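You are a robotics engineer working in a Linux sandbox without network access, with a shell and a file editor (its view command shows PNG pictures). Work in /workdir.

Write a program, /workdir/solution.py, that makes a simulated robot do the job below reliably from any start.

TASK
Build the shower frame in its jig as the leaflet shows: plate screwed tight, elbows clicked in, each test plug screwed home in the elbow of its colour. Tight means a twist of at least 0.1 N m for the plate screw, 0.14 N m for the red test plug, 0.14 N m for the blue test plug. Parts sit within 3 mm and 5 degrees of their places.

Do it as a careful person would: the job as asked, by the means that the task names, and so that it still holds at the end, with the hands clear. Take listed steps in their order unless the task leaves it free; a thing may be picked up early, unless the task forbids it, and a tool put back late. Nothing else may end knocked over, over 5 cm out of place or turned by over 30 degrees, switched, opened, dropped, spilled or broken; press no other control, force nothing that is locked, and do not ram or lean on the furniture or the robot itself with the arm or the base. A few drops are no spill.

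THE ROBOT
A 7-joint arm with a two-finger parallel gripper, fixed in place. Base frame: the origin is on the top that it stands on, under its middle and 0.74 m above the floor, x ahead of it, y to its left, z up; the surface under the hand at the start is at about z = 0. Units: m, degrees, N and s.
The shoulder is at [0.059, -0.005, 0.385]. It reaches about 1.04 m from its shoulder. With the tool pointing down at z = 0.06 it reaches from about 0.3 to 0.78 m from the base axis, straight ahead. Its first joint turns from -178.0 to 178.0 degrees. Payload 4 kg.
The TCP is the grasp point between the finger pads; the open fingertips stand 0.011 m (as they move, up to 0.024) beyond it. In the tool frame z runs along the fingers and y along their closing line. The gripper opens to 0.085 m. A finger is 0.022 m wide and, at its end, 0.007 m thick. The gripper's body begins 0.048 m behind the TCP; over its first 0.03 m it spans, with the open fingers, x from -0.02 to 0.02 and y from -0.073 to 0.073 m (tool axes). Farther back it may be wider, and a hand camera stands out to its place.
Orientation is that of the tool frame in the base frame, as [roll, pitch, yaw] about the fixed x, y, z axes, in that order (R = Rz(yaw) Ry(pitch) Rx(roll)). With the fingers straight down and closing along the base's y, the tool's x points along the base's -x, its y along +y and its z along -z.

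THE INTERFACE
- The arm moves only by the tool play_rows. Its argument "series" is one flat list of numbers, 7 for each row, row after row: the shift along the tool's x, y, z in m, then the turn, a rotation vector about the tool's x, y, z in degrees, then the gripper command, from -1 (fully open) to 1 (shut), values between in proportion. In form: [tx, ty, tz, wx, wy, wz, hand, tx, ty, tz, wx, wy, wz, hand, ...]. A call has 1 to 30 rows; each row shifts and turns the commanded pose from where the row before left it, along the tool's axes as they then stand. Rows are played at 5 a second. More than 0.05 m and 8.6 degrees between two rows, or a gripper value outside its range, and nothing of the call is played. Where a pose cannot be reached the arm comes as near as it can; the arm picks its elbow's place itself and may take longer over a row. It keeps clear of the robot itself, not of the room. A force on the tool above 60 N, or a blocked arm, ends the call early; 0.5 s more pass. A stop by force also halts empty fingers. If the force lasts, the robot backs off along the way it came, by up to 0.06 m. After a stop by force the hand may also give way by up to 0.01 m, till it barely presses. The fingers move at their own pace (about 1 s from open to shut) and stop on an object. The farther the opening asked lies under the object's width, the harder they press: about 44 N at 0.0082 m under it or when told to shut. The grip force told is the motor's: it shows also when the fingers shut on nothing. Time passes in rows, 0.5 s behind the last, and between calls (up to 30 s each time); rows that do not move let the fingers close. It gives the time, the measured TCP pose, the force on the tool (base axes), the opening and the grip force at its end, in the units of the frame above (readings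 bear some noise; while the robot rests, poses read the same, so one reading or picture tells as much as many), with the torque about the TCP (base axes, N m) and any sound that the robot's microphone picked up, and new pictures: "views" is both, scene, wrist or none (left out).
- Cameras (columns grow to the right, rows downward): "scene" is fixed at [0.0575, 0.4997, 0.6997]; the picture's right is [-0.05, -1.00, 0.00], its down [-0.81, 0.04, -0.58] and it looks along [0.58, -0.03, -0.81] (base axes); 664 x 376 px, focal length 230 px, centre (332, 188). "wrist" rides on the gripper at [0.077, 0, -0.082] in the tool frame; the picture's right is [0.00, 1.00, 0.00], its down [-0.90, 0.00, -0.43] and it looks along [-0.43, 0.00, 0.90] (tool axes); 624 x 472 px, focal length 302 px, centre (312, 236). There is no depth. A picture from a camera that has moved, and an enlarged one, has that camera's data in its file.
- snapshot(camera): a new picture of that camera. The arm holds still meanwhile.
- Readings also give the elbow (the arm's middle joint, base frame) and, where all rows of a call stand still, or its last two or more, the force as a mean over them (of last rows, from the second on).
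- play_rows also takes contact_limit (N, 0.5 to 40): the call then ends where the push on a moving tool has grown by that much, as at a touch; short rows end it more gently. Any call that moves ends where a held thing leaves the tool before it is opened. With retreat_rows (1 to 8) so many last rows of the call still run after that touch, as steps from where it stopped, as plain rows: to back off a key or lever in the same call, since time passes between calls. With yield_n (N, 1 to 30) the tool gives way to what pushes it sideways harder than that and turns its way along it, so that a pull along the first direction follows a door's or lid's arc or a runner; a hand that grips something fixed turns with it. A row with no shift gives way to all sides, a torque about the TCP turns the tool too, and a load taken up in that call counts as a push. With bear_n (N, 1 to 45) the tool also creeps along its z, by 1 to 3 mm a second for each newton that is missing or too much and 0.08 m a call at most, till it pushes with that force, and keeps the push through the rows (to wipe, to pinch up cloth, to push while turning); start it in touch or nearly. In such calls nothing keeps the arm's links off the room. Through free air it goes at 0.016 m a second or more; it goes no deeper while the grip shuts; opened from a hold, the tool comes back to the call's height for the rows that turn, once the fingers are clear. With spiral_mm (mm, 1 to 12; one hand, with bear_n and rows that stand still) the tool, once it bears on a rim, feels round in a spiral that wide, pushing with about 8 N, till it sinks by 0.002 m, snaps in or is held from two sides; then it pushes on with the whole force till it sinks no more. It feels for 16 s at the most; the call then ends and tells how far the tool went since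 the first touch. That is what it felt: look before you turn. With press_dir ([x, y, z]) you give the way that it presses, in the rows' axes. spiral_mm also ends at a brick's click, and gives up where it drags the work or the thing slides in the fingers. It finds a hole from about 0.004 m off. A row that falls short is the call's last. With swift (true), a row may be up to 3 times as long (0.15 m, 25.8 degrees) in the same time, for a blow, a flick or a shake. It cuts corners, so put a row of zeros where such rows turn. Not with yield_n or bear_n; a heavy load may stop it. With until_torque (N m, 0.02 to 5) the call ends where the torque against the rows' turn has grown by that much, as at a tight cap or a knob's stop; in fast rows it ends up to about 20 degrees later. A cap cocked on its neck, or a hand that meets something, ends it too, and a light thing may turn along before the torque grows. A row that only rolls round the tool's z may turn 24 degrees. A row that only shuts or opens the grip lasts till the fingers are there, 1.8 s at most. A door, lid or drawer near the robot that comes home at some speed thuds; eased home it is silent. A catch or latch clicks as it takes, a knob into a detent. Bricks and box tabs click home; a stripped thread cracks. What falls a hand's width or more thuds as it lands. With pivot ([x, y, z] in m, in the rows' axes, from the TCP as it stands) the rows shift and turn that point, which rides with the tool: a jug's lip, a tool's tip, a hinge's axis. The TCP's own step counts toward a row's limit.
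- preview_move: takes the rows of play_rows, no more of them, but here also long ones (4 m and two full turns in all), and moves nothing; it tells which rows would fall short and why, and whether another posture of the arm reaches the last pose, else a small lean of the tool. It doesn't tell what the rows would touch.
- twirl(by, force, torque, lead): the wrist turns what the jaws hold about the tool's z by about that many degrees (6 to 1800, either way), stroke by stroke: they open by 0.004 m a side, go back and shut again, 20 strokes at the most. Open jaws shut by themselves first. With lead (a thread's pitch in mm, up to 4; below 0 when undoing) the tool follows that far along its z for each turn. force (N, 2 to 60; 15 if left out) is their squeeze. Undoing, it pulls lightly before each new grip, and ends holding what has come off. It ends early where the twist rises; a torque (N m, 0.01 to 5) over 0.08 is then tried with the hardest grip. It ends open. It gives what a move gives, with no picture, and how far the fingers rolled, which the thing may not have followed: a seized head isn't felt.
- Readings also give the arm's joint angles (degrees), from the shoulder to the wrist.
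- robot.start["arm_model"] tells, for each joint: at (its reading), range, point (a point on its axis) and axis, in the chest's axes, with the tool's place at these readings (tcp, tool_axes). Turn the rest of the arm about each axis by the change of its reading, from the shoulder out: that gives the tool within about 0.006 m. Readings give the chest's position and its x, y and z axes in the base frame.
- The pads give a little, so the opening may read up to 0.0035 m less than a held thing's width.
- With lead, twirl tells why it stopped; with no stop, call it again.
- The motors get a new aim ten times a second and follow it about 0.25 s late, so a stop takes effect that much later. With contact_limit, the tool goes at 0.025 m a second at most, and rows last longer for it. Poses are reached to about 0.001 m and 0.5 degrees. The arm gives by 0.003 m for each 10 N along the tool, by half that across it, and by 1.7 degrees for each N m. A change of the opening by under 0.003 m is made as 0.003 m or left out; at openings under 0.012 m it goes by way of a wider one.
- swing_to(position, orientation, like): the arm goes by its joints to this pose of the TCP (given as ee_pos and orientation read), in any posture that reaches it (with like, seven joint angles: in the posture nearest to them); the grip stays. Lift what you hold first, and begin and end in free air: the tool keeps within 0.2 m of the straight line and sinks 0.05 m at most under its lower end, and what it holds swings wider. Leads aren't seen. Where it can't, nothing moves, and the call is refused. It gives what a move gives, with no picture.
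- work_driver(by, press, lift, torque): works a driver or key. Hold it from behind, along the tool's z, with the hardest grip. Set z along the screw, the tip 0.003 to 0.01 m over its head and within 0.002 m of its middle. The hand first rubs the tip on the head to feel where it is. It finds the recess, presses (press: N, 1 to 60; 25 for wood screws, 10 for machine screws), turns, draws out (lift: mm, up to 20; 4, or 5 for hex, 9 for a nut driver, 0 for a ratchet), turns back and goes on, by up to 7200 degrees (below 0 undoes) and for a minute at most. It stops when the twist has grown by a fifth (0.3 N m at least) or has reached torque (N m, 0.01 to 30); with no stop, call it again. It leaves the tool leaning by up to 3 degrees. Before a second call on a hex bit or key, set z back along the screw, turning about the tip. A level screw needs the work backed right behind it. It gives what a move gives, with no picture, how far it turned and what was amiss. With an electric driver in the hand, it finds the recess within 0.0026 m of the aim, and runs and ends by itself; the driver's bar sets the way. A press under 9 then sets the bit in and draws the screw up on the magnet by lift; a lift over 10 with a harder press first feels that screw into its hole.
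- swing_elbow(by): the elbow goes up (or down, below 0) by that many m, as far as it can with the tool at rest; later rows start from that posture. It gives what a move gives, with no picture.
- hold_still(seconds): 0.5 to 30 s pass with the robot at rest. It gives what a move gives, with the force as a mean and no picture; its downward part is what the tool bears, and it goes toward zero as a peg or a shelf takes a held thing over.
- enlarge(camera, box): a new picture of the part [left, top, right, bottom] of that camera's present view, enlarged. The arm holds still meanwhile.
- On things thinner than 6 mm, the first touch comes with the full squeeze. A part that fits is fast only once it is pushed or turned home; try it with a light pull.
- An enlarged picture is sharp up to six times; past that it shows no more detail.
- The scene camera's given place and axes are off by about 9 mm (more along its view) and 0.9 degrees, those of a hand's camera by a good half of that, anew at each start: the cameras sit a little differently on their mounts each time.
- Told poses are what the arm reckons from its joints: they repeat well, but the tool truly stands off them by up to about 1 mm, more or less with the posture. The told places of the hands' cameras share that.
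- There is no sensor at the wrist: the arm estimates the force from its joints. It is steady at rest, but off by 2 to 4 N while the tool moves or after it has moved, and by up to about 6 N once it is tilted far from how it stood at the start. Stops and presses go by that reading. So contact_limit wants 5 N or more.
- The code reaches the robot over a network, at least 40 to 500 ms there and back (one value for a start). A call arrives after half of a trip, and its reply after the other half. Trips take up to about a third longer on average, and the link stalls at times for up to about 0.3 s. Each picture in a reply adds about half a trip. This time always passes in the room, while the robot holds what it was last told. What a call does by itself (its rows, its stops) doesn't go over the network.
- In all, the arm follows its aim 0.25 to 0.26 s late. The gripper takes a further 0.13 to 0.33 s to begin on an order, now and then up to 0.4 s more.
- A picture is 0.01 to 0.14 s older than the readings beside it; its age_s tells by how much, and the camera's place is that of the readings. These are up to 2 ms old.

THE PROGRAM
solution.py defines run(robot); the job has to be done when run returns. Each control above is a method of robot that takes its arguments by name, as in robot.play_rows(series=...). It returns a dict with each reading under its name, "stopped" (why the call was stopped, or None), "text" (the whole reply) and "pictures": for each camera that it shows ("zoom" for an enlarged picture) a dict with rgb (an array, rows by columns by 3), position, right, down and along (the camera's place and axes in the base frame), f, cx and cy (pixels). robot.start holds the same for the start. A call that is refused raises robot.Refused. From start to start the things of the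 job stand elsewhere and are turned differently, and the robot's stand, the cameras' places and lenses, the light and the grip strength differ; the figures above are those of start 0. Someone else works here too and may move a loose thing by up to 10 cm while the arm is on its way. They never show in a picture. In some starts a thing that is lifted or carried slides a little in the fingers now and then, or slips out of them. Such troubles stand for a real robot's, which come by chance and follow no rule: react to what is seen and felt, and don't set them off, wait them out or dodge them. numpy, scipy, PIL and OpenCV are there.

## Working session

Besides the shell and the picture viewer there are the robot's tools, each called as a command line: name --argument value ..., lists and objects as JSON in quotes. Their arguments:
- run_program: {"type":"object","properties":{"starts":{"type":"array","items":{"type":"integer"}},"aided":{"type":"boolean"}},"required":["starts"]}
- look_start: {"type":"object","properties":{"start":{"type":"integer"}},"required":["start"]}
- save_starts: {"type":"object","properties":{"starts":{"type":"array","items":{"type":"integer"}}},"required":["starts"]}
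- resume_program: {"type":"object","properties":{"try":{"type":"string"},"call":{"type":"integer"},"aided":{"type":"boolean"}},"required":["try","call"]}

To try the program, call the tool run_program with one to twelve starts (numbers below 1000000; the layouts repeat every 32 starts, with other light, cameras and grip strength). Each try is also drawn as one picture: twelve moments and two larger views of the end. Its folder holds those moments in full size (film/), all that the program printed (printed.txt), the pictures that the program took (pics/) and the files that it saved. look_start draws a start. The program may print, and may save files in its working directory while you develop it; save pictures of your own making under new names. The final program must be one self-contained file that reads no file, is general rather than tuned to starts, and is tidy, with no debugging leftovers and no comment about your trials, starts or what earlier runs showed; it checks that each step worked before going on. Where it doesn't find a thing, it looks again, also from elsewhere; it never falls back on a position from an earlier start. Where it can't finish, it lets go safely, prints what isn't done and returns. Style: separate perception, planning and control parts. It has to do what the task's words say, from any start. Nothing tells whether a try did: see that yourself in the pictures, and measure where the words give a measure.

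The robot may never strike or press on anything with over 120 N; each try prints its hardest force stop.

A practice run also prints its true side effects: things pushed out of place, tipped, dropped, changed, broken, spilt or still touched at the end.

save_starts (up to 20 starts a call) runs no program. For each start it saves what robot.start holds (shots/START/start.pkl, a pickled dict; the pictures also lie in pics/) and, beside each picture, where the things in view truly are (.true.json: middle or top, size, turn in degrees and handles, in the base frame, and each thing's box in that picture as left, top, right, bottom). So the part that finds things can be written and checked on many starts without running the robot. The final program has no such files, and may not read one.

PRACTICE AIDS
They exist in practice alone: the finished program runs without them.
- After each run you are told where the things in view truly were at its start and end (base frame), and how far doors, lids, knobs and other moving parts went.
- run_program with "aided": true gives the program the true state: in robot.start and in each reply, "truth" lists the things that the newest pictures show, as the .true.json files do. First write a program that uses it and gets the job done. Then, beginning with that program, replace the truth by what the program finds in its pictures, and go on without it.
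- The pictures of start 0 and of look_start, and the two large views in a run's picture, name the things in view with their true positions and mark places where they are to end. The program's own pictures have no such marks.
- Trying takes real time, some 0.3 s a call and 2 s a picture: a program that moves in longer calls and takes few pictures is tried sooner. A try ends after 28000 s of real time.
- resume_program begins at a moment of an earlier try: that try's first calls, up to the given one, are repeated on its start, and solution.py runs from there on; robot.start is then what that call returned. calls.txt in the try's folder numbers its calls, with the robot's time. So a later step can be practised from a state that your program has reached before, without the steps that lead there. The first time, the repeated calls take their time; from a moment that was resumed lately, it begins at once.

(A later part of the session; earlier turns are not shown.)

```bash
cd /workdir && cat src/40_planning.py src/42_grasps.py
```

```text
# =============================================================================
# Planning: what the arm can reach, what the hand would hit, and ways between poses
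# =============================================================================

FULL_OPENING = 0.085


def paced(poses, step):
    """Rows along a chain of poses that start and end gently, at most step metres each."""
    costs = [1e-9]
    for a, b in zip(poses, poses[1:]):
        distance, angle = gap(a, b)
        rolled = angle_between(a[:3, 2], b[:3, 2]) < 0.05 and distance < 0.01 * MM
        costs.append(max(distance / step, angle / (16 if rolled else min(8, 300 * step)), 1e-9))
    marks = np.cumsum(costs)
    count = int(np.ceil(marks[-1] + 2))
    speed = np.minimum(1, np.minimum(np.arange(count) + 1, count - np.arange(count)) / 3)
    rows = []
    for mark in np.cumsum(speed) / speed.sum() * marks[-1]:
        i = int(np.clip(np.searchsorted(marks, mark), 1, len(poses) - 1))
        rows.append(blend(poses[i - 1], poses[i], np.clip(1 - (marks[i] - mark) / costs[i], 0, 1)))
    return rows


class Reach:
    """The arm as two links between the shoulder and the wrist, and the hand beyond that."""

    def __init__(self, start):
        model = start["arm_model"]
        points = np.array(model["point"]) + start["chest position"]
        self.shoulder = np.r_[points[0, :2], points[1, 2]]
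        self.upper = np.linalg.norm(points[3] - points[1])
        self.fore = np.linalg.norm(points[5] - points[3])
        self.hand = np.linalg.norm(np.array(model["tcp"]) - model["point"][5])

    def azimuth(self, point):
        return heading(point - self.shoulder)

    def polar(self, radius, azimuth, height, roll=0.0, lean=(0.0, 0.0)):
        """A pose as the first joint sees it. The hand points down, but for a lean round the radius and across it."""
        return (flat(*self.shoulder[:2], height, azimuth) @ twist([radius, 0, 0, *np.radians(lean), 0])
                @ tool_down((0, 0, 0), roll))

    def at_radius(self, pose, radius):
        outward = (pose[:3, 3] - self.shoulder) * (1, 1, 0)
        return shift(*(radius * unit(outward) - outward)) @ pose

    def pose_of(self, joints):
        """About the pose of the tool at some joint angles."""
        pose = shift(*self.shoulder) @ turn(EZ, joints[0])
        for length, bend, spin in zip((self.upper, self.fore, self.hand), joints[1::2], joints[2::2]):
            pose = pose @ turn(EY, bend) @ shift(z=length) @ turn(EZ, -spin)
        return pose @ turn(EZ, 180)

    def posture(self, pose, like=None):
        """About the joint angles for a pose with the elbow up, and the places of elbow and wrist; None out of reach.

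        The wrist has two ways to stand: it takes the one nearer to like, or else the one farther from its ends.
        """
        wrist = pose[:3, 3] - self.hand * pose[:3, 2]
        offset = wrist - self.shoulder
        span = np.linalg.norm(offset)
        cosine = (span ** 2 - self.upper ** 2 - self.fore ** 2) / (2 * self.upper * self.fore)
        if not np.cos(np.radians(142)) < cosine < np.cos(np.radians(16)):
            return None
        fold = np.arccos(cosine)
        lean = np.arccos(offset[2] / span) - np.arctan2(self.fore * np.sin(fold), self.upper + self.fore * cosine)
        upper = turn(EZ, heading(offset)) @ turn(EY, np.degrees(lean))
        hand = inv(upper @ turn(EY, np.degrees(fold))) @ pose @ turn(EZ, 180)
        side, bend = heading(hand[:3, 2]), np.degrees(np.arccos(np.clip(hand[2, 2], -1, 1)))
        roll = heading((turn(EY, -bend) @ turn(EZ, -side) @ hand)[:3, 0])
        ways = wrap(np.array([(-side, bend, -roll), (180 - side, -bend, 180 - roll)]))
        way = ways[np.abs(ways - (0 if like is None else like[4:])).max(1).argmin()]
        joints = np.r_[heading(offset), np.degrees(lean), 0, np.degrees(fold), way]
        return joints, self.shoulder + self.upper * upper[:3, 2], wrist

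    def carry_on(self, joints, poses):
        """The joint angles to which some come as the tool goes along a chain of poses."""
        for pose in sampled(poses)[1:]:
            joints = self.posture(pose, joints)[0]
        return joints

    def sweep(self, a, b):
        """The poses that the tool passes as the joints go evenly from one set of angles to another."""
        return [self.pose_of(joints) for joints in np.linspace(a, b, 2 + int(np.abs(b - a) @ (4, 4, 2, 3, 2, 2, 1) / 12))]

    def detours(self, a, b):
        """Chains of joint angles from one set to another: by way of other radii, or with the arm drawn up."""
        for radius in (0.42, 0.34, 0.5):
            stops = [self.posture(self.at_radius(self.pose_of(end), radius), end) for end in (a, b)]
            if all(stops):
                yield [a, stops[0][0], stops[1][0], b]
        for lean in (12, 0, -12):
            yield [a, *(np.r_[self.azimuth(self.pose_of(end)[:3, 3]), lean, 0, 134, end[4], np.clip(end[5], -25, 25), end[6]]
                        for end in (a, b)), b]

    def hops(self, a, b):
        """Joint angles at which to pause between two sets, so that the tool neither sags nor swings wide."""
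        points = np.array([pose[:3, 3] for pose in self.sweep(a, b)])
        if (np.linalg.norm(points - np.linspace(points[0], points[-1], len(points)), axis=1).max() < 0.12
                and points[:, 2].min() > points[[0, -1], 2].min() - 0.03):
            return [b]
        return self.hops(a, (a + b) / 2) + self.hops((a + b) / 2, b)

    def strain(self, pose):
        """How awkward a pose is: about 0 if easy, 1 if near a limit, infinite if out of reach."""
        posture = self.posture(pose)
        if posture is None:
            return np.inf
        azimuth, _, _, fold, side, bend, roll = posture[0]
        winding = max(abs(wrap(side + roll)), abs(side), abs(roll))
        if winding > 160 or abs(bend) > 108 or not -150 < azimuth < 115:
            return np.inf
        return float(ramp(winding, 90, 160) ** 2 * 3 + ramp(fold, 135, 142) + ramp(fold, 40, 16)
                     + ramp(abs(bend), 85, 108) + ramp(abs(np.sin(np.radians(side)) * bend), 25, 80)
                     + 2 * ramp(abs(azimuth + 10), 85, 125))


def distance_between(shape, pose, other, other_pose, horizon):
    """About the gap between two shapes, or the horizon if it is wider than that."""
    nearest = horizon
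    for a, b, relative in ((shape, other, inv(other_pose) @ pose), (other, shape, inv(pose) @ other_pose)):
        points = apply(relative, a.probes)
        low, high = b.bounds
        if np.any(points.min(0) > high + horizon) or np.any(points.max(0) < low - horizon):
            return horizon
        points = points[np.all((points > low - horizon) & (points < high + horizon), axis=1)]
        if len(points):
            nearest = min(nearest, b.distance(points).min())
    return nearest


class Planner:
    """Chooses grasps, places to look from and ways, among the things of the scene."""

    HORIZON, SWING_ROOM = 0.025, 0.02

    def __init__(self, reach, scene):
        self.reach, self.scene = reach, scene
        self.failed = []

    def clearance(self, tool, opening, load=None, ignore=(), bench=True):
        """The least gap from the hand, its load and the forearm to all that isn't ignored."""
        scene, posture = self.scene, self.reach.posture(tool)
        if posture is None:
            return -np.inf
        moving = [(hand_shape(round(opening, 3), True), tool)]
        if load:
            moving.append((load.thing.shape, tool @ load.hold))
        standing = scene.bodies(*ignore, load and load.thing)
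        if scene.jig.pose is not None:
            standing.append((scene.room, scene.jig.pose))
        gaps = [distance_between(*a, *b, self.HORIZON) for a in moving for b in standing]
        forearm = np.linspace(posture[1], posture[2], 6)
        gaps += [(shape.distance(apply(inv(pose), forearm)) - np.linspace(swing, 0.06, 6)).min() for shape, pose in standing
                 for other, swing in ((scene.room, 0.12), (scene.leaflet.shape, 0.06)) if shape is other]
        if bench:
            gaps += [apply(pose, shape.probes)[:, 2].min() - scene.level for shape, pose in moving]
        return min(gaps)

    def is_free(self, poses, margin, *state, **options):
        return (all(np.isfinite(self.reach.strain(pose)) for pose in poses[1:])
                and all(self.clearance(pose, *state, **options) >= margin for pose in poses))

    def cruising_height(self, tool, opening, load):
        """The height of the TCP at which the hand and its load pass over anything loose on the bench."""
        lowest = apply(tool, hand_shape(round(opening, 3), True).probes)[:, 2].min()
        if load:
            lowest = min(lowest, apply(tool @ load.hold, load.thing.shape.probes)[:, 2].min())
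        return self.scene.level + 0.085 + tool[2, 3] - lowest

    def climb(self, pose, height, *state):
        """A chain of poses from a pose up to a height, if need be out from under something."""
        top = shift(z=max(0, height - pose[2, 3])) @ pose
        margin = min(self.clearance(pose, *state) - 1 * MM, 3 * MM)
        outward = unit(pose[:3, 3] * (1, 1, 0))
        for aside in (0, 0.02, 0.04, 0.07, -0.03, -0.06):
            for first in ((0.005, 0.025) if aside else (0,)):
                low = shift(z=min(first, top[2, 3] - pose[2, 3])) @ pose
                chain = [pose, low, shift(*(aside * outward)) @ low, shift(*(aside * outward)) @ top]
                if self.is_free(sampled(chain), margin, *state):
                    return chain
        return None

    def route(self, start, joints, goal, *state):
        """A free way for the hand: a chain of poses up, joint angles to swing through, and a chain of poses on.

        Swings are less exact than rows, so a narrow way is given as poses throughout.
        """
        reach = self.reach
        floor = max(self.cruising_height(pose, *state) for pose in (start, goal))
        margin = min(0.015, *(self.clearance(pose, *state) - 1 * MM for pose in (start, goal)))
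        if (np.all(np.less(gap(start, goal), (0.06, 20))) and self.is_free(sampled([start, goal]), margin, *state)
                and np.abs(reach.posture(goal, joints)[0][4:]).max() < 160):
            return [start], [], [start, goal]
        narrow, needed = None, 4 * MM
        for rise, direct in sorted(itertools.product((0, 0.02, 0.04, 0.07, 0.1, 0.15, 0.22), (True, False)),
                                   key=lambda option: option[0] - 0.11 * option[1]):
            up, down = self.climb(start, floor + rise, *state), self.climb(goal, floor + rise, *state)
            if up is None or down is None or reach.posture(goal) is None:
                continue
            ends = reach.carry_on(joints, up), reach.carry_on(reach.posture(goal)[0], down)
            for stops in [ends] if direct else reach.detours(*ends):
                arcs = [reach.sweep(a, b) for a, b in zip(stops, stops[1:])]
                drift = np.linspace((up[-1] - arcs[0][0])[:3, 3], 0, len(arcs[0]))
                arc = [shift(*off) @ pose for off, pose in zip(drift, arcs[0])] + sum(arcs[1:], [])
                room = self.room_along(arc, needed, *state)
                if room >= self.SWING_ROOM:
                    return up, [hop for a, b in zip(stops, stops[1:]) for hop in reach.hops(a, b)], down[::-1]
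                if room >= needed:
                    narrow, needed = (up, [], up[-1:] + arc[1:-1] + down[::-1]), min(room + 4 * MM, self.SWING_ROOM)
        if narrow is None:
            raise NoWay("found no free way for the hand")
        return narrow

    def room_along(self, poses, needed, *state):
        """The least clearance along a way at cruising height; 0 if it sinks under that or lacks what is needed."""
        if any(pose[2, 3] < self.cruising_height(pose, *state) - 0.015 for pose in poses):
            return 0
        gaps = list(itertools.takewhile(lambda room: room >= needed, (self.clearance(pose, *state) for pose in poses)))
        return min(gaps) if len(gaps) == len(poses) else 0

    def viewpoints(self, point, distance, near, mount):
        """Poses from which the camera sees a point from above, those nearest to a given pose first."""
        options = []
        azimuth = self.reach.azimuth(point)
        leans = ((0, 0), (0, -20), (0, 20), (0, -40), (24, 0), (-24, 0))
        for roll, lean in itertools.product(range(-120, 121, 30), leans):
            tool = self.reach.polar(0.4, azimuth, 0, roll, lean)
            tool[:3, 3] = point - tool[:3, :3] @ (mount[:3, 3] + distance * turn(EY, -17)[:3, 2])
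            cost = self.effort(tool) + np.hypot(*lean) / 25 + gap(near, tool)[1] / 120
            options.append((cost, len(options), tool))
        return (tool for cost, _, tool in sorted(options)
                if np.isfinite(cost) and self.clearance(tool, FULL_OPENING) > 0.015)

    def effort(self, tool):
        """How awkward it is to work at a pose and to rise from it; more so where the like has failed before."""
        if tool[2, 2] > -0.28:
            return np.inf
        failures = sum(gap(tool, other)[0] < 8 * MM and np.abs(np.diag(inv(other) @ tool)[:3]).min() > 0.985
                       for other in self.failed)
        return max(self.reach.strain(tool), min(3, 0.5 * self.reach.strain(shift(z=0.08) @ tool))) + 2 * failures

    def choose(self, thing, grasps, seats, limit=np.inf):
        """The easiest grasp with which a thing can be taken and put on one of its seats: (grasp, seat, opening)."""
        options = []
        for grasp in grasps:
            cost = grasp.cost + self.effort(grasp.on(thing))
            if cost < limit:
                options += [(cost + self.effort(seat @ grasp.tool), len(options) + i, grasp, seat)
                            for i, seat in enumerate(seats)]
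        best, rooms = None, {}
        for cost, _, grasp, seat in sorted(options):
            if cost >= limit:
                break
            for spare in grasp.spares:
                opening = min(grasp.width + 2 * spare, FULL_OPENING)
                if (id(grasp), spare) not in rooms:
                    rooms[id(grasp), spare] = self.room_for(thing, grasp.on(thing), grasp.width, opening)
                room = rooms[id(grasp), spare]
                if room > 0.7 * MM:
                    room = min(room, self.room_for(thing, seat @ grasp.tool, grasp.width, min(opening, grasp.width + 8 * MM)))
                total = cost + 3 * ramp(min(room, spare), 5 * MM, 0) ** 2
                if room > 0.7 * MM and total < limit:
                    best, limit = (grasp, seat, opening), total
        return best

    def release(self, thing, grasp):
        """How to let a thing go so that it ends as upright as may be: a cost, its pose over z = 0, and which way ends up."""
        shape, back, sides = thing.shape, -grasp.tool[:3, 2], grasp.tool[:3, :2].T
        leans = np.radians(np.arange(0, 73, 6))[:, None, None]
        across = unit(np.vstack([sides, -sides, EZ - back * back[2] + 1e-4 * sides[1]]))
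        ups = (np.cos(leans) * back + np.sin(leans) * across).reshape(-1, 3)
        ups = np.vstack([ups, EZ]) if angle_between(back, EZ) < 72 else ups
        ups = thing.pose[2:3, :3] if thing in self.scene.screws else ups
        ends = shape.toppled(unit(ups + 0.15 * unit(back - ups * (ups @ back)[:, None] + 1e-6)))
        hand = apply(grasp.tool, hand_shape(round(min(grasp.width + 10 * MM, FULL_OPENING), 3), True).probes)
        feet = (shape.probes @ ups.T).min(0)
        falls = np.maximum(0, feet - (hand @ ups.T).min(0))
        left, tips, leaning = (np.degrees(np.arccos(cosine.clip(-1, 1))) for cosine in (ends[:, 2], (ends * ups).sum(1), ups @ back))
        costs = (left > 15) * (4 + left / 25) + tips / 25 + falls / 0.01 + (leaning / 50) ** 2 + (ups @ sides[1]) ** 2
        best = costs.argmin()
        return costs[best], shift(z=falls[best] - feet[best]) @ stood_on(ups[best]), ends[best]

    def rightings(self, thing, up):
        """The best few grasps with which to go on righting a thing that lies on the bench with a direction upward."""
        foot, options = (thing.shape.probes @ up).min(), []
        for grasp in tumbled_grasps(thing.name):
            lean = angle_between(up, -grasp.tool[:3, 2])
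            if lean < 52 and (apply(grasp.tool, hand_shape(round(grasp.width, 3), True).probes) @ up).min() > foot:
                options.append((self.release(thing, grasp)[0] + grasp.cost + (lean / 50) ** 2, len(options), grasp))
        return [grasp for cost, _, grasp in sorted(options)[:8] if cost < min(options)[0] + 2]

    def places_to_release(self, thing, grasp):
        """Poses over free bench at which to let a thing go, so that it ends on its foot or can be righted from there."""
        _, released, up = self.release(thing, grasp)
        needs = [[grasp]]
        if angle_between(up, EZ) > 15 and thing not in self.scene.screws:
            rested = stood_on(released[:3, :3] @ up) @ released
            rested[:2, 3] += (apply(released, thing.shape.filling) - apply(rested, thing.shape.filling)).mean(0)[:2]
            rested[2, 3] -= apply(rested, thing.shape.probes)[:, 2].min()
            needs.append([then._replace(tool=inv(released) @ rested @ then.tool) for then in self.rightings(thing, up)])
        return self.clear_spots(thing, released, [grasps for grasps in needs if grasps], thing.middle)

    def way_to_clear(self, thing):
        """A grasp with which a badly lying thing can be taken to free bench, and the places for it there."""
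        options = []
        for grasp in tumbled_grasps(thing.name):
            tool = grasp.on(thing)
            if tool[2, 2] < -0.55 and np.isfinite(self.effort(tool)):
                cost = self.release(thing, grasp)[0] + grasp.cost + self.effort(tool) + 2 * (1 + tool[2, 2])
                options.append((cost, len(options), grasp))
        for _, _, grasp in sorted(options):
            tool = grasp.on(thing)
            for spare in grasp.spares:
                opening = min(grasp.width + 2 * spare, FULL_OPENING)
                if self.straddles(thing, tool, grasp.width, opening) and self.room_for(thing, tool, grasp.width, opening) > 2 * MM:
                    grasp = grasp._replace(spares=[spare])
                    spots = self.places_to_release(thing, grasp)
                    if spots:
                        return grasp, spots
                    break
        raise Trouble(f"found no way to take the {thing.name}")

    def straddles(self, thing, tool, width, opening):
        """Whether the hand gets round a thing and closes on it with nothing but the pads."""
        return all(distance_between(hand_shape(round(wide, 3), True), shift(*rise * way_out(tool)) @ tool,
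                                    thing.shape, thing.pose, 5 * MM) > MM
                   for rise, wide in ((0, width + 4 * MM), (0, opening), (0.012, opening), (0.03, opening)))

    def clear_spots(self, thing, resting, needs, near):
        """Places on free bench for a thing in its resting pose, close to it and a point.

        Each of the needs is a list of grasps, of which one has to be possible there.
        """
        def has_room(pose, grasp, room):
            tool, opening = pose @ grasp.tool, min(grasp.width + 0.02, FULL_OPENING)
            return self.effort(tool) < 0.08 / room and self.room_for(thing, tool, grasp.width, opening) > 0.6 * room

        scene, options = self.scene, []
        resting = shift(*-apply(resting, thing.shape.filling.mean(0))[:2]) @ resting
        spots = np.array([thing.middle] + [apply(turn(EZ, azimuth), (radius, 0, 0)) + self.reach.shoulder
                                           for radius in np.arange(0.28, 0.66, 0.06)
                                           for azimuth in np.arange(-100, 100, 3.2 / radius)])[:, :2]
        for spot, yaw in itertools.product(spots[scene.vacant(spots, thing, margin=0.05)], range(0, 360, 30)):
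            pose = flat(*spot, scene.level, self.reach.azimuth(np.r_[spot, 0]) + yaw) @ resting
            if scene.vacant(apply(pose, thing.shape.filling)[:, :2], thing, margin=0.04).all():
                way = np.linalg.norm(pose[:3, 3] - thing.middle) + np.linalg.norm(pose[:3, 3] - near)
                effort = sum(min(self.effort(pose @ grasp.tool) for grasp in grasps[:3]) for grasps in needs)
                options.append((2 * way + effort, len(options), pose))
        for room in (0.035, 0.02, 0.008):
            free = (pose for cost, _, pose in sorted(options) if cost < 0.16 / room
                    and all(distance_between(thing.shape, pose, *body, room) >= room for body in scene.bodies(thing))
                    and all(any(has_room(pose, grasp, room) for grasp in grasps) for grasps in needs))
            free = list(itertools.islice(free, 6))
            if free:
                break
        return free

    def room_for(self, thing, tool, width, opening):
        """The least gap round the fingers as they come down to a pose and close."""
        if apply(tool, hand_shape(round(width, 3), True).probes)[:, 2].min() < self.scene.level - 2.5 * MM:
            return -np.inf
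        return min(self.clearance(shift(*rise * way_out(tool)) @ tool, wide, ignore=[thing], bench=False)
                   for rise, wide in ((0, opening), (0, width), (0.015, opening), (0.04, opening), (0.08, opening)))


def sampled(chain):
    """Poses close enough together along a chain to check it for collisions."""
    poses = chain[:1]
    for a, b in zip(chain, chain[1:]):
        count = int(np.ceil(max(gap(a, b)[0] / 0.015, gap(a, b)[1] / 5) - 1e-6))
        poses += [blend(a, b, (i + 1) / count) for i in range(count)]
    return poses


Load = collections.namedtuple("Load", "thing hold width")


class Grasp(collections.namedtuple("Grasp", "tool width spares cost rough askew", defaults=[False, np.eye(4)])):
    """The tool's pose in a thing's axes. The hand may come askew to that; closing then tips the thing into line."""

    def on(self, thing):
        return thing.pose @ self.tool @ self.askew


def pinches(spots, width, leans=(0,), spares=(10, 6, 3.5)):
    """Grasps in a thing's axes that close across it. A spot is (x, y, z of the fingertips, yaw, cost)."""
    grasps = []
    for (x, y, z, yaw, cost), flip, lean in itertools.product(spots, (0, 180), leans):
        sine = np.sin(np.radians(lean))
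        tips = flat(x * MM, y * MM, z * MM, yaw + flip) @ shift(-9 * MM * sine, 0, 8 * MM * abs(sine))
        tool = tips @ turn(EY, lean) @ tool_down((0, 0, fingertip(width * MM)), 0)
        grasps.append(Grasp(tool, width * MM, [spare * MM for spare in spares], cost + abs(lean) / 25))
    return grasps


def or_askew(grasps):
    """The grasps, and the same with the hand tipped sideways, away from something that stands close by."""
    def tipped(grasp, degrees):
        tips = shift(z=fingertip(grasp.width) - 6 * MM)
        return grasp._replace(askew=tips @ turn(EX, degrees) @ inv(tips), cost=grasp.cost + abs(degrees) / 4,
                              spares=[grasp.spares[-1] + abs(degrees) / 8 * MM])

    return grasps + [tipped(grasp, degrees) for grasp in grasps for degrees in (7, -7, 13, -13)]


LEANS = (0, 12, -12, 24, -24, 36, -36)


def stud_grasps():
    return or_askew(pinches([(0, 0, 38, 0, 0), (0, 0, 46, 0, 0.7)], 38, LEANS))


def noggin_grasps():
    return or_askew(pinches([(0, 0, 7, 0, 0), (0, 0, 18, 0, 0.7), (20, 0, 7, 0, 1), (-20, 0, 7, 0, 1)], 45, LEANS))


def plate_grasps():
    across = pinches([(0, 0, 4, 0, 0), (15, 0, 4, 0, 0.5), (-15, 0, 4, 0, 0.5)], 52, LEANS, (8, 4, 2.5))
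    flanges = pinches([(0, 24.9, 5, 0, 1), (0, -24.9, 5, 0, 1.3)], 2.2, LEANS, (8, 6))
    return across + flanges


def slanted_screw_grasps():
    """The pads' lower corners take a lying screw's head, so that the shank stands out well before the tips."""
    grasps, depth = [], 3 * MM
    for slant, cost in ((50, 0), (46, 0.4), (42, 1)):
        sine, cosine = np.sin(np.radians(slant)), np.cos(np.radians(slant))
        aside = 11 * MM + (depth * cosine - 5.6 * MM) / sine
        tool = (shift(z=1.7 * MM) @ turn(EY, slant - 79) @ tool_down((0, 0, 0), 180)
                @ shift(aside, 0, depth - fingertip(11 * MM)))
        grasps.append(Grasp(tool, 11 * MM, (5 * MM, 3 * MM), cost))
    return grasps


def upright_screw_grasps(yaws):
    return pinches([(0, 0, -2.7, yaw, 0) for yaw in yaws], 11, spares=(4, 3))


def lying_screw_grasps():
    """From above: across the head, or else roughly, closing in any direction on whatever comes between the pads."""
    grasps = pinches([(x, 0, -5.4, 0, abs(x - 1.5) / 10) for x in (1.5, -5, 8)], 11, (0, 15, -15, 30, -30), (5, 3, 2))
    for yaw, aside in itertools.product(range(15, 180, 15), (0, -3, 3, -6, 6, -9, 9)):
        sine, cosine = np.sin(np.radians(yaw)), np.cos(np.radians(yaw))
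        outline = np.array([(4, 4), (4, -4), (0, 5.4), (0, -5.4), (-16, 2.5), (-16, -2.5)]) @ (-sine, cosine)
        along, across = np.mean([outline.min(), outline.max()]), aside - 4 * cosine
        spot = across * cosine - along * sine, across * sine + along * cosine, -5.4, yaw, 1.5 + (aside / 8) ** 2
        grasps += [grasp._replace(rough=True) for grasp in pinches([spot], np.ptp(outline), (0, 20, -20), (4, 2))]
    return [grasp._replace(tool=turn(EY, -79) @ grasp.tool) for grasp in grasps]


def elbow_grasps():
    return pinches([(90, 0, 4, 0, 0), (72, 0, 4, 0, 0.5), (50, 0, 4, 0, 1)], 15, LEANS)


def plug_grasps():
    return pinches([(0, 0, 18, 0, 0)], 9.6, LEANS) + pinches([(0, 0, 13, 90, 0.3)], 33.4, LEANS, (7, 4))


def all_round(centre, axis, width, depths, cost=0.0):
    """Grasps that close along an axis through a centre, from all sides, the fingertips at depths beyond it."""
    across = shift(*np.multiply(centre, MM)) @ inv(stood_on(np.array(axis, float))) @ turn(EX, 90)
    return [Grasp(frame @ turn(EY, side) @ shift(z=depth * MM - fingertip(width * MM)), width * MM,
                  (8 * MM, 4 * MM), cost + (depths[0] - depth) / 12) for side in range(0, 360, 15) for depth in depths
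            for frame in (across, across @ turn(EX, 180))]


@functools.cache
def tumbled_grasps(name):
    """Grasps for a part that may lie on any side."""
    def round_part(centre, axis, width, depths, cost=0.0):
        return [grasp for angle in range(0, 180, 20)
                for grasp in all_round(centre, turn(axis, angle)[:3, :3] @ EY, width, depths, cost)]

    if "stud" in name:
        return (all_round((0, 0, 31), EY, 38, (4, -6, -16)) + all_round((0, 0, 31.5), EZ, 63, (8, 0, -7))
                + [grasp for y in (0, -8, 8) for grasp in all_round((0, y, 55), EX, 74, (-2, -5), 0.5)])
    if "noggin" in name:
        return [grasp for x in (0, -25, 25) for axis, width in ((EY, 45), (EZ, 32))
                for grasp in all_round((x, 0, 16), axis, width, (6, -1, -7), abs(x) / 25)]
    if "plate" in name:
        return (all_round((0, 0, 10), EY, 52, (6, 0))
                + [grasp for y in (-24.9, 24.9) for grasp in all_round((0, y, 11), EY, 2.2, (6, 2), 0.5)])
    if "elbow" in name:
        return ([grasp for x in (90, 60, 120) for grasp in round_part((x, 0, 14), EX, 15, (8, 4), abs(x - 90) / 40)]
                + round_part((0, 0, 30), EZ, 27.6, (6, 0), 1.5))
    return (all_round((0, 0, 28), EY, 9.6, (8, 2)) + all_round((0, 0, 27), EX, 33.4, (8, 2))
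            + round_part((0, 0, 14.4), EZ, 32, (8, 3), 0.5))
```

```bash
cd /workdir && cat src/33_tumbled.py src/34_scene.py src/32_finding.py
```

```text
# -----------------------------------------------------------------------------
# Finding a thing that has tumbled: the room that its colours fill in all views
# -----------------------------------------------------------------------------

COLOUR_TABLE = (18, 56, 48)


def colour_cells(rgb):
    """The cell of a coarse table of colours that each pixel falls in."""
    red, green, blue = np.moveaxis(np.log(rgb.astype(np.float32) + 8), -1, 0)
    parts = (green - 2) * 5, (red - green) * 16 + 20, (blue - green) * 16 + 24
    return np.ravel_multi_index([part.astype(int) for part in parts], COLOUR_TABLE, mode="clip")


def palette(cells):
    """How common each cell of the table of colours is among some pixels."""
    counts = np.bincount(cells, minlength=np.prod(COLOUR_TABLE)).reshape(COLOUR_TABLE)
    return ndimage.gaussian_filter(counts / max(len(cells), 1), (1.5, 1, 1)).ravel() + 1e-6


def palette_of(shape, pose, views, others):
    points, cells = apply(pose, shape.filling), []
    for view in views:
        columns, rows = view.project(points[view.shows(points, others)])[0].round().astype(int).T
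        cells.append(colour_cells(view.rgb[rows, columns]))
    return palette(np.concatenate(cells))


def backdrop(view, bodies, level, step):
    """For every step-th pixel, which body it should show (-1: the bench) and how deep that lies."""
    rows, columns = np.mgrid[:view.size[1]:step, :view.size[0]:step]
    rays, eye = view.rays(np.c_[columns.ravel(), rows.ravel()]) @ view.pose[:3, :3].T, view.pose[:3, 3]
    label, depth = np.full(len(rays), -1), (level - eye[2]) / rays[:, 2].clip(max=-1e-3)
    for number, (shape, pose) in enumerate(bodies):
        entry = shape.entry(apply(inv(pose), eye), rays @ pose[:3, :3])
        label[entry < depth] = number
        depth = np.minimum(depth, entry)
    return label.reshape(rows.shape), depth.reshape(rows.shape) * (view.open_pixels()[::step, ::step] > 0)


class Hull:
    """For each cell of the room round a point, how well the views agree that a thing's colours fill it."""

    STEP = 3

    def __init__(self, views, colours, bodies, level, centre, span, cell=4 * MM):
        self.cell = cell
        self.low = np.r_[np.subtract(centre, span), level - 2 * self.cell]
        self.counts = np.r_[[round(2 * span / self.cell)] * 2, round(0.176 / self.cell)]
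        backdrops = [backdrop(view, bodies, level, self.STEP) for view in views]
        seen = np.array([colour_cells(view.rgb[::self.STEP, ::self.STEP]) for view in views])
        labels, depths = (np.array(part) for part in zip(*backdrops))
        votes = np.zeros(seen.shape, np.float32)
        for label in np.unique(labels):
            here = (labels == label) & (depths > 0)
            votes[here] = np.log(colours / palette(seen[here]))[seen[here]].clip(-4, 1.5) / 1.5

        def filling(cells):
            total, count = 0, 0
            for view, vote, depth in zip(views, votes, depths):
                pixels, distance = view.project(cells)
                at = pixels[:, ::-1].T / self.STEP
                free = distance < ndimage.map_coordinates(depth, at, order=0) + cell
                total, count = total + ndimage.map_coordinates(vote, at, order=1) * free, count + free
            fill = np.where(cells[:, 2] < level, -3, total / np.maximum(count, 2) - 0.3 * (count < 2))
            for shape, pose in bodies:
                local = apply(inv(pose), cells)
                inside = np.all((local > shape.bounds[0]) & (local < shape.bounds[1]), axis=1)
                inside[inside] = shape.distance(local[inside]) < -MM
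                fill[inside] = -3
            return fill

        count = np.prod(self.counts)
        self.fill = np.concatenate([filling(self.places(part)) for part in np.array_split(np.arange(count), 20)])

    def places(self, numbers):
        return self.low + (np.transpose(np.unravel_index(numbers, self.counts)) + 0.5) * self.cell

    def likeliest(self, shape, allowed=None):
        """The cells that a shape most likely fills, the best first."""
        volume = np.prod(np.ptp(shape.bounds, axis=0)) / self.cell ** 3
        smooth = ndimage.gaussian_filter(self.fill.reshape(self.counts).clip(-1), np.clip(volume ** (1 / 3) / 8, 1, 2))
        if allowed:
            smooth[~allowed(self.places(np.arange(0, smooth.size, self.counts[2]))).reshape(self.counts[:2])] = -3
        return self.places(np.argsort(-smooth.ravel())[:int(volume) + 20])

    def score(self, points, rotations, middles):
        """How well a cloud of points fits at many poses; what lies lower counts a little more."""
        placed = points @ rotations.transpose(0, 2, 1) + middles[:, None]
        index = np.moveaxis(((placed - self.low) / self.cell).astype(np.int32), -1, 0)
        return self.fill[np.ravel_multi_index(index, self.counts, mode="clip")].mean(1) - 4 * middles[:, 2]

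    def poses(self, shape):
        """A likely pose for each side that the shape may lie on, and for each of these the other way round."""
        random, middle = np.random.default_rng(0), shape.filling.mean(0)
        points = shape.filling - middle
        sizes = np.array([np.delete(points, axis, 1).std(0).max() for axis in range(3)])
        likely = self.likeliest(shape)
        for up in (EZ, EY, -EY, -EZ) + (EX, -EX) * bool(sizes.max() < 2 * sizes.min()):
            headings = random.uniform(-180, 180, 12000)
            rotations = Rotation.from_euler("z", headings[:, None], degrees=True).as_matrix() @ stood_on(up)[:3, :3]
            middles = random.choice(likely, len(headings)) + random.normal(0, 6 * MM, (len(headings), 3))
            scores = np.concatenate([self.score(points[:80], rotations[i:i + 1000], middles[i:i + 1000])
                                     for i in range(0, len(headings), 1000)])
            for side in SIDES:
                best = np.argmax(scores - 9 * (side * wrap(headings - headings[scores.argmax()] + 90) < 0))
                rotation, place = rotations[best], middles[best]
                for spread in np.geomspace(8 * MM, 1.5 * MM, 16):
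                    steps = random.normal(0, spread, (200, 6)) * (random.random((200, 6)) < 0.5)
                    steps[0] = 0
                    turned = rotation @ Rotation.from_rotvec(0.4 * steps[:, 3:] / sizes).as_matrix()
                    best = self.score(points, turned, place + steps[:, :3]).argmax()
                    rotation, place = turned[best], place + steps[best, :3]
                pose = shift(*(place - rotation @ middle))
                pose[:3, :3] = rotation
                yield pose


class Thing:
    """Something on the bench, with its pose as last seen."""

    def __init__(self, name, shape, pattern=None, yaws=(0,), slack=(8, 6, 3), spins=(0,), sure=0.38):
        self.name, self.shape, self.pattern, self.yaws, self.spins = name, shape, pattern, yaws, spins
        self.sure = sure
        self.slack = (slack[0] * MM, slack[1] * MM, 0, 0, 0, slack[2])
        self.pose = self.marks = self.colours = None
        self.size = float(np.ptp(shape.bounds, axis=0).max())
        self.lost = self.riding = False

    @property
    def middle(self):
        return apply(self.pose, np.mean(self.shape.bounds, axis=0))


class Scene:
    """Where the jig, the kit and the things round them are."""

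    def __init__(self):
        def board(name, shape, x, y, z, step):
            return Thing(name, shape, wood_pattern(x, y, z), range(-90, 90, step), (12, 7, step + 1))

        self.level, self.bench_colour = 0.0, None
        self.room, self.pedestal = room_shape(), pedestal_shape()
        self.jig = board("jig", jig_shape(), 128, 182, 15, 3)
        self.stand = board("screw stand", stand_shape(), 40, 18, 15, 8)
        self.leaflet = Thing("leaflet", leaflet_shape(), leaflet_pattern(), range(-90, 90, 2), (8, 20, 2))
        self.driver = Thing("screwdriver", driver_shape(), driver_pattern(), range(0, 360, 4), (3, 5, 6), (0, 180), 0.25)
        self.clip_noggin = board("clip noggin", with_clips(noggin_shape()), 170, 22.5, 32, 2)
        self.drilled_noggin = board("drilled noggin", with_inserts(noggin_shape()), 170, 22.5, 32, 2)
        self.clip_noggin.marks, self.drilled_noggin.marks = with_clips(Shape()), with_inserts(Shape())
        self.studs = [board(f"{which} stud", stud_shape(), 110, 19, 55, 3) for which in ("first", "second")]
        self.plate = Thing("mixer plate", plate_shape(), plate_pattern(), range(0, 360, 2), (5, 5, 3))
        self.elbows = {colour: Thing(f"{colour} elbow", elbow_shape(), elbow_pattern(colour), range(0, 360, 3))
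                       for colour in COLOURS}
        self.plugs = {colour: Thing(f"{colour} test plug", plug_shape(), plug_pattern(colour), slack=(6, 6, 14),
                                    spins=range(0, 180, 20)) for colour in COLOURS}
        self.screws = [Thing(f"{which} plate screw", screw_shape()) for which in ("first", "second")]
        self.things = [self.jig, self.leaflet, self.drilled_noggin, self.clip_noggin, *self.studs, self.stand,
                       self.plate, *self.elbows.values(), *self.plugs.values(), self.driver, *self.screws]

    def bodies(self, *without):
        """The (shape, pose) pairs of what stands on the bench."""
        return [(self.pedestal, np.eye(4))] + [(thing.shape, thing.pose) for thing in self.things
                                               if thing.pose is not None and not thing.riding and thing not in without]

    def loose_near(self, thing, distance):
        """The other things that lie loose on the bench within a distance of one, but for the screws."""
        return [other for other in self.things
                if other not in (thing, self.jig, self.leaflet, *self.screws) and other.pose is not None and not other.riding
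                and apply(other.pose, other.shape.probes)[:, 2].min() < self.level + 8 * MM
                and other.shape.distance(apply(inv(other.pose), [thing.middle]))[0] < distance]

    def chart(self, views, centre=(0.3, 0.05), span=(0.65, 0.9)):
        chart = Chart(views, self.level, np.subtract(centre, span), np.add(centre, span))
        self.bench_colour = chart.balance(self.bench_colour)
        return chart

    def on_bench(self, spots, margin=0.0):
        """Which spots lie on the bench, and not under the robot's own foot."""
        if self.jig.pose is None:
            return np.linalg.norm(spots, axis=1) < 0.6
        x, y, _ = apply(inv(self.jig.pose), np.insert(spots, 2, 0, axis=1)).T
        return ((x > margin - 0.4) & (x < 0.41 - margin) & (np.abs(y) < 0.66 - margin)
                & (self.pedestal.distance(np.insert(spots, 2, 0.05, axis=1)) > 0.015))

    def vacant(self, spots, *without, margin=0.0):
        """Which spots lie on the bench and under none of the known things."""
        vacant = self.on_bench(spots, margin)
        for shape, pose in self.bodies(*without)[1:]:
            local = apply(inv(pose), np.insert(spots, 2, 0, axis=1))[:, :2]
            vacant &= np.any((local < shape.bounds[0][:2]) | (local > shape.bounds[1][:2]), axis=1)
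        return vacant

    def search(self, chart, thing, sure=0.0):
        """Looks for a thing on a chart and keeps the pose at which its edges show best."""
        matches = chart.match(thing.pattern, thing.yaws, lambda spots: self.vacant(spots, thing), 4)
        others = self.bodies(thing)
        fits = [fit(thing.shape, pose @ turn(EZ, spin), chart.views, thing.slack, others)
                for score, pose in matches if score > 0.6 * matches[0][0] for spin in thing.spins]
        fits = [found for found in fits if found.merit > max(sure, thing.sure)]
        if thing.marks:
            fits = [fit(thing.marks, found.pose, chart.views, np.zeros(6), others) for found in fits]
            fits = [found for found in fits if found.support > 0.3]
        thing.pose = max(fits, key=lambda found: found.support).pose if fits else None
        if thing.pose is not None and thing.colours is None:
            thing.colours = palette_of(thing.shape, thing.pose, chart.views, others)
        return thing.pose is not None

    def guess(self, views, thing, centre, span):
        """About where round a point the views show a thing's colours."""
        hull = Hull(views, thing.colours, self.bodies(thing), self.level, centre, span, span / 50)
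        cells = hull.likeliest(thing.shape, lambda cells: self.on_bench(cells[:, :2]))
        return cells[np.linalg.norm(cells - cells[0], axis=1) < thing.size].mean(0)

    def search_anyhow(self, views, thing, centre, span):
        """Looks round a point for a thing that may lie on any side, and on top of other things."""
        on_foot = [thing.pose] if self.search(self.chart(views, centre, (span + 0.1, span + 0.1)), thing) else []
        if self.search_from(views, thing, on_foot, 0.7):
            return True
        hull = Hull(views, thing.colours, self.bodies(thing), self.level, centre, span)
        return self.search_from(views, thing, [*on_foot, *hull.poses(thing.shape)], thing.sure + 0.1)

    def search_from(self, views, thing, poses, sure):
        """Fits a thing freely, starting from each of some rough poses, and keeps the best if that is good enough."""
        others, middle = self.bodies(thing), thing.shape.filling.mean(0)
        levers = np.linalg.norm(np.cross(np.eye(3)[:, None], thing.shape.probes - middle), axis=2).max(1)
        slack = np.r_[8 * MM, 8 * MM, 8 * MM, np.minimum(20, np.degrees(8 * MM / levers))]

        def settled(pose, scale, effort):
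            return fit(thing.shape, pose, views, scale * slack, others, pose @ shift(*middle), effort=effort)

        rough = sorted((settled(pose, 1, 120000) for pose in poses), key=lambda found: found.merit)[-3:]
        fits = [settled(settled(found.pose, 0.6, 120000).pose, 0.2, 9000) for found in rough]
        best = max(fits, key=lambda found: found.merit, default=None)
        thing.pose = best.pose if best and best.merit > sure else None
        return thing.pose is not None

    def specks(self, chart):
        """Spots on a chart at which a screw may lie, the likeliest first."""
        def allowed(spots):
            return self.vacant(spots, *self.screws) & (self.pedestal.distance(np.insert(spots, 2, 0.07, axis=1)) > 0.02)

        return chart.specks(self.bodies(*self.screws), allowed, 8)

    def search_screw(self, screw, point, views):
        """Looks for a screw that lies near a point."""
        others, slack = self.bodies(screw), (9 * MM, 9 * MM, 0, 0, 0, 11)
        starts = [lying_screw(*point, yaw) @ shift(z=5 * MM) for yaw in range(0, 360, 20)]
        found = max((fit(screw.shape, pose, views, slack, others, shift(*point)) for pose in starts),
                    key=lambda found: found.merit)
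        screw.pose = found.pose if found.merit > screw.sure else None
        return screw.pose is not None


# -----------------------------------------------------------------------------
# Finding things: colour patterns on charts of the bench, confirmed by their edges
# -----------------------------------------------------------------------------

def ramp(values, zero, one):
    return np.clip((values - zero) / (one - zero), 0, 1)


def colour_classes(rgb, bench):
    """How much (0 to 255) each pixel belongs to each colour of the kit, judged against the bench's own colour."""
    logs = np.log(rgb.astype(np.float32) + 8) - np.log(bench.astype(np.float32) + 8)
    light, red, blue = logs[..., 1], logs[..., 0] - logs[..., 1], logs[..., 2] - logs[..., 1]
    glare = 0.5 * ramp(rgb[..., 0].astype(np.float32), 200, 245)
    classes = {
        "wood": ramp(red - blue + glare, 0.22, 0.45) * ramp(red, 0.7, 0.5) * ramp(blue, -1.1, -0.85)
        * ramp(light, -1.2, -0.8),
        "brass": ramp(blue, -0.6, -0.95) * ramp(red, 0.8, 0.55),
        "red": ramp(red + 0.5 * blue.clip(max=0), 0.1, 0.7),
        "blue": ramp(blue - red, 0.1, 0.7),
        "orange": ramp(red, 0.3, 0.5) * ramp(red, 1.0, 0.8) * ramp(blue, -0.2, -0.4),
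        "dark": ramp(light, -0.25, -0.55) * ramp(np.abs(red - blue), 0.6, 0.4),
        "paper": ramp(light, 0.1, 0.35) * ramp(red - blue, 0.5, 0.35),
    }
    return {colour: (255 * share).astype(np.uint8) for colour, share in classes.items()}


class Chart:
    """What a set of views shows, seen from straight above at any height over the bench."""

    CELL = 3 * MM

    def __init__(self, views, level, low, high):
        self.views, self.level, self.low = views, level, np.array(low)
        axes = [np.arange(a, b, self.CELL) for a, b in zip(low, high)]
        self.cells = np.stack(np.meshgrid(*axes, indexing="ij"), axis=-1)
        self.masks = [view.open_pixels() for view in views]
        self.classes, self.layers = [], {}

    def balance(self, bench=None):
        """Sorts the pixels by colour. Returns the bench's colour: the commonest, unless it is given."""
        if bench is None:
            rgb = np.vstack([self.drawn(view, view.rgb, 0)[self.drawn(view, mask, 0) > 127][::23]
                             for view, mask in zip(self.views, self.masks)]).astype(float)
            warmth = np.log((rgb[:, 0] + 8) / (rgb[:, 2] + 8))
            bench = np.median(rgb[warmth < np.percentile(warmth, 45)], axis=0)
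        self.classes = [colour_classes(view.rgb, bench) for view in self.views]
        return bench

    def drawn(self, view, picture, height):
        """A picture of a view as it falls on the chart's cells at a height."""
        cells = np.array([(0, self.CELL, self.low[0]), (self.CELL, 0, self.low[1]), (0, 0, self.level + height), (0, 0, 1)])
        lens = np.array([(view.focal, 0, view.centre[0]), (0, view.focal, view.centre[1]), (0, 0, 1)])
        return cv2.warpPerspective(picture, lens @ inv(view.pose)[:3] @ cells, self.cells.shape[1::-1],
                                   flags=cv2.INTER_LINEAR | cv2.WARP_INVERSE_MAP)

    def layer(self, colour, height):
        """How much each cell shows a colour at a height. Wood has to show from the bench up to there."""
        if (colour, height) not in self.layers:
            self.layers[colour, height] = 1
            for z in (0, height, height) if colour == "wood" else (height,):
                total, count = np.zeros((2, *self.cells.shape[:2]), np.float32)
                for view, classes, mask in zip(self.views, self.classes, self.masks):
                    total += self.drawn(view, classes[colour] & mask, z)
                    count += self.drawn(view, mask, z)
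                self.layers[colour, height] *= total / np.maximum(count, 255)
        return self.layers[colour, height]

    def match(self, pattern, yaws, allowed, count):
        """The best (score, pose) pairs of a pattern, among the places that allowed(points) lets through."""
        mask = allowed(self.cells.reshape(-1, 2)).reshape(self.cells.shape[:2])
        layers = [self.layer(colour, height) * mask for colour, height, _, _ in pattern]
        spots = np.argwhere(layers[0] > 0.25)
        spots = spots[::len(spots) // 9000 + 1]
        anchor, found = pattern[0][3][0], []
        for yaw in yaws if len(spots) else ():
            rotation, scores = turn(EZ, yaw)[:2, :2], 0
            for layer, (_, _, weight, points) in zip(layers, pattern):
                index = spots[:, None] + ((points - anchor) @ rotation.T / self.CELL).round().astype(int)
                scores += weight * layer.take(index[..., 0] * layer.shape[1] + index[..., 1], mode="clip").mean(1)
            origins = self.low + spots * self.CELL - rotation @ anchor
            for _ in range(count):
                best = scores.argmax()
                found.append((scores[best], *origins[best], yaw))
                scores[np.linalg.norm(origins - origins[best], axis=1) < 0.03] = -9
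        chosen = []
        for score, x, y, yaw in sorted(found, reverse=True):
            if score > 0 and all(np.hypot(x - pose[0, 3], y - pose[1, 3]) > 0.03 for _, pose in chosen):
                chosen.append((float(score), flat(x, y, self.level, yaw)))
        return chosen[:count]

    def specks(self, others, allowed, count):
        """Places where something small stands out from the bench in all views that see them."""
        total, weight = 0, 0
        for view in self.views:
            free = view.open_pixels(others) > 0
            light = np.log(view.rgb.astype(np.float32).mean(2) + 8)
            smooth = cv2.GaussianBlur(light * free, (0, 0), 7) / cv2.GaussianBlur(free + 1e-6, (0, 0), 7)
            filled = np.where(free, light, smooth)
            ground = cv2.medianBlur((filled * 45).clip(0, 255).astype(np.uint8), 19) / 45
            detail = cv2.GaussianBlur(filled, (0, 0), 0.7) - cv2.GaussianBlur(filled, (0, 0), 2)
            contrast = np.abs(detail).clip(max=0.12) + 0.5 * (ground - cv2.GaussianBlur(filled, (0, 0), 1)).clip(0, 0.3)
            seen = self.drawn(view, free.astype(np.float32), 4 * MM)
            total = total + self.drawn(view, contrast.astype(np.float32), 4 * MM) * seen
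            weight = weight + seen
        mean = total / (weight + 0.5)
        energy = ndimage.gaussian_filter(mean, 1.3)
        strokes = [cv2.line(np.zeros((15, 15), np.uint8), (7 - x, 7 - y), (7 + x, 7 + y), 1)
                   for x, y in [(7, k) for k in range(-7, 7, 2)] + [(k, 7) for k in range(-5, 9, 2)]]
        energy -= np.max([cv2.morphologyEx(energy, cv2.MORPH_OPEN, stroke) for stroke in strokes], axis=0)
        peaks = energy == ndimage.maximum_filter(energy, 7)
        peaks[peaks] = allowed(self.cells[peaks])
        return [np.r_[spot, self.level] for spot in self.cells[peaks][np.argsort(-energy[peaks])[:count]]]
```

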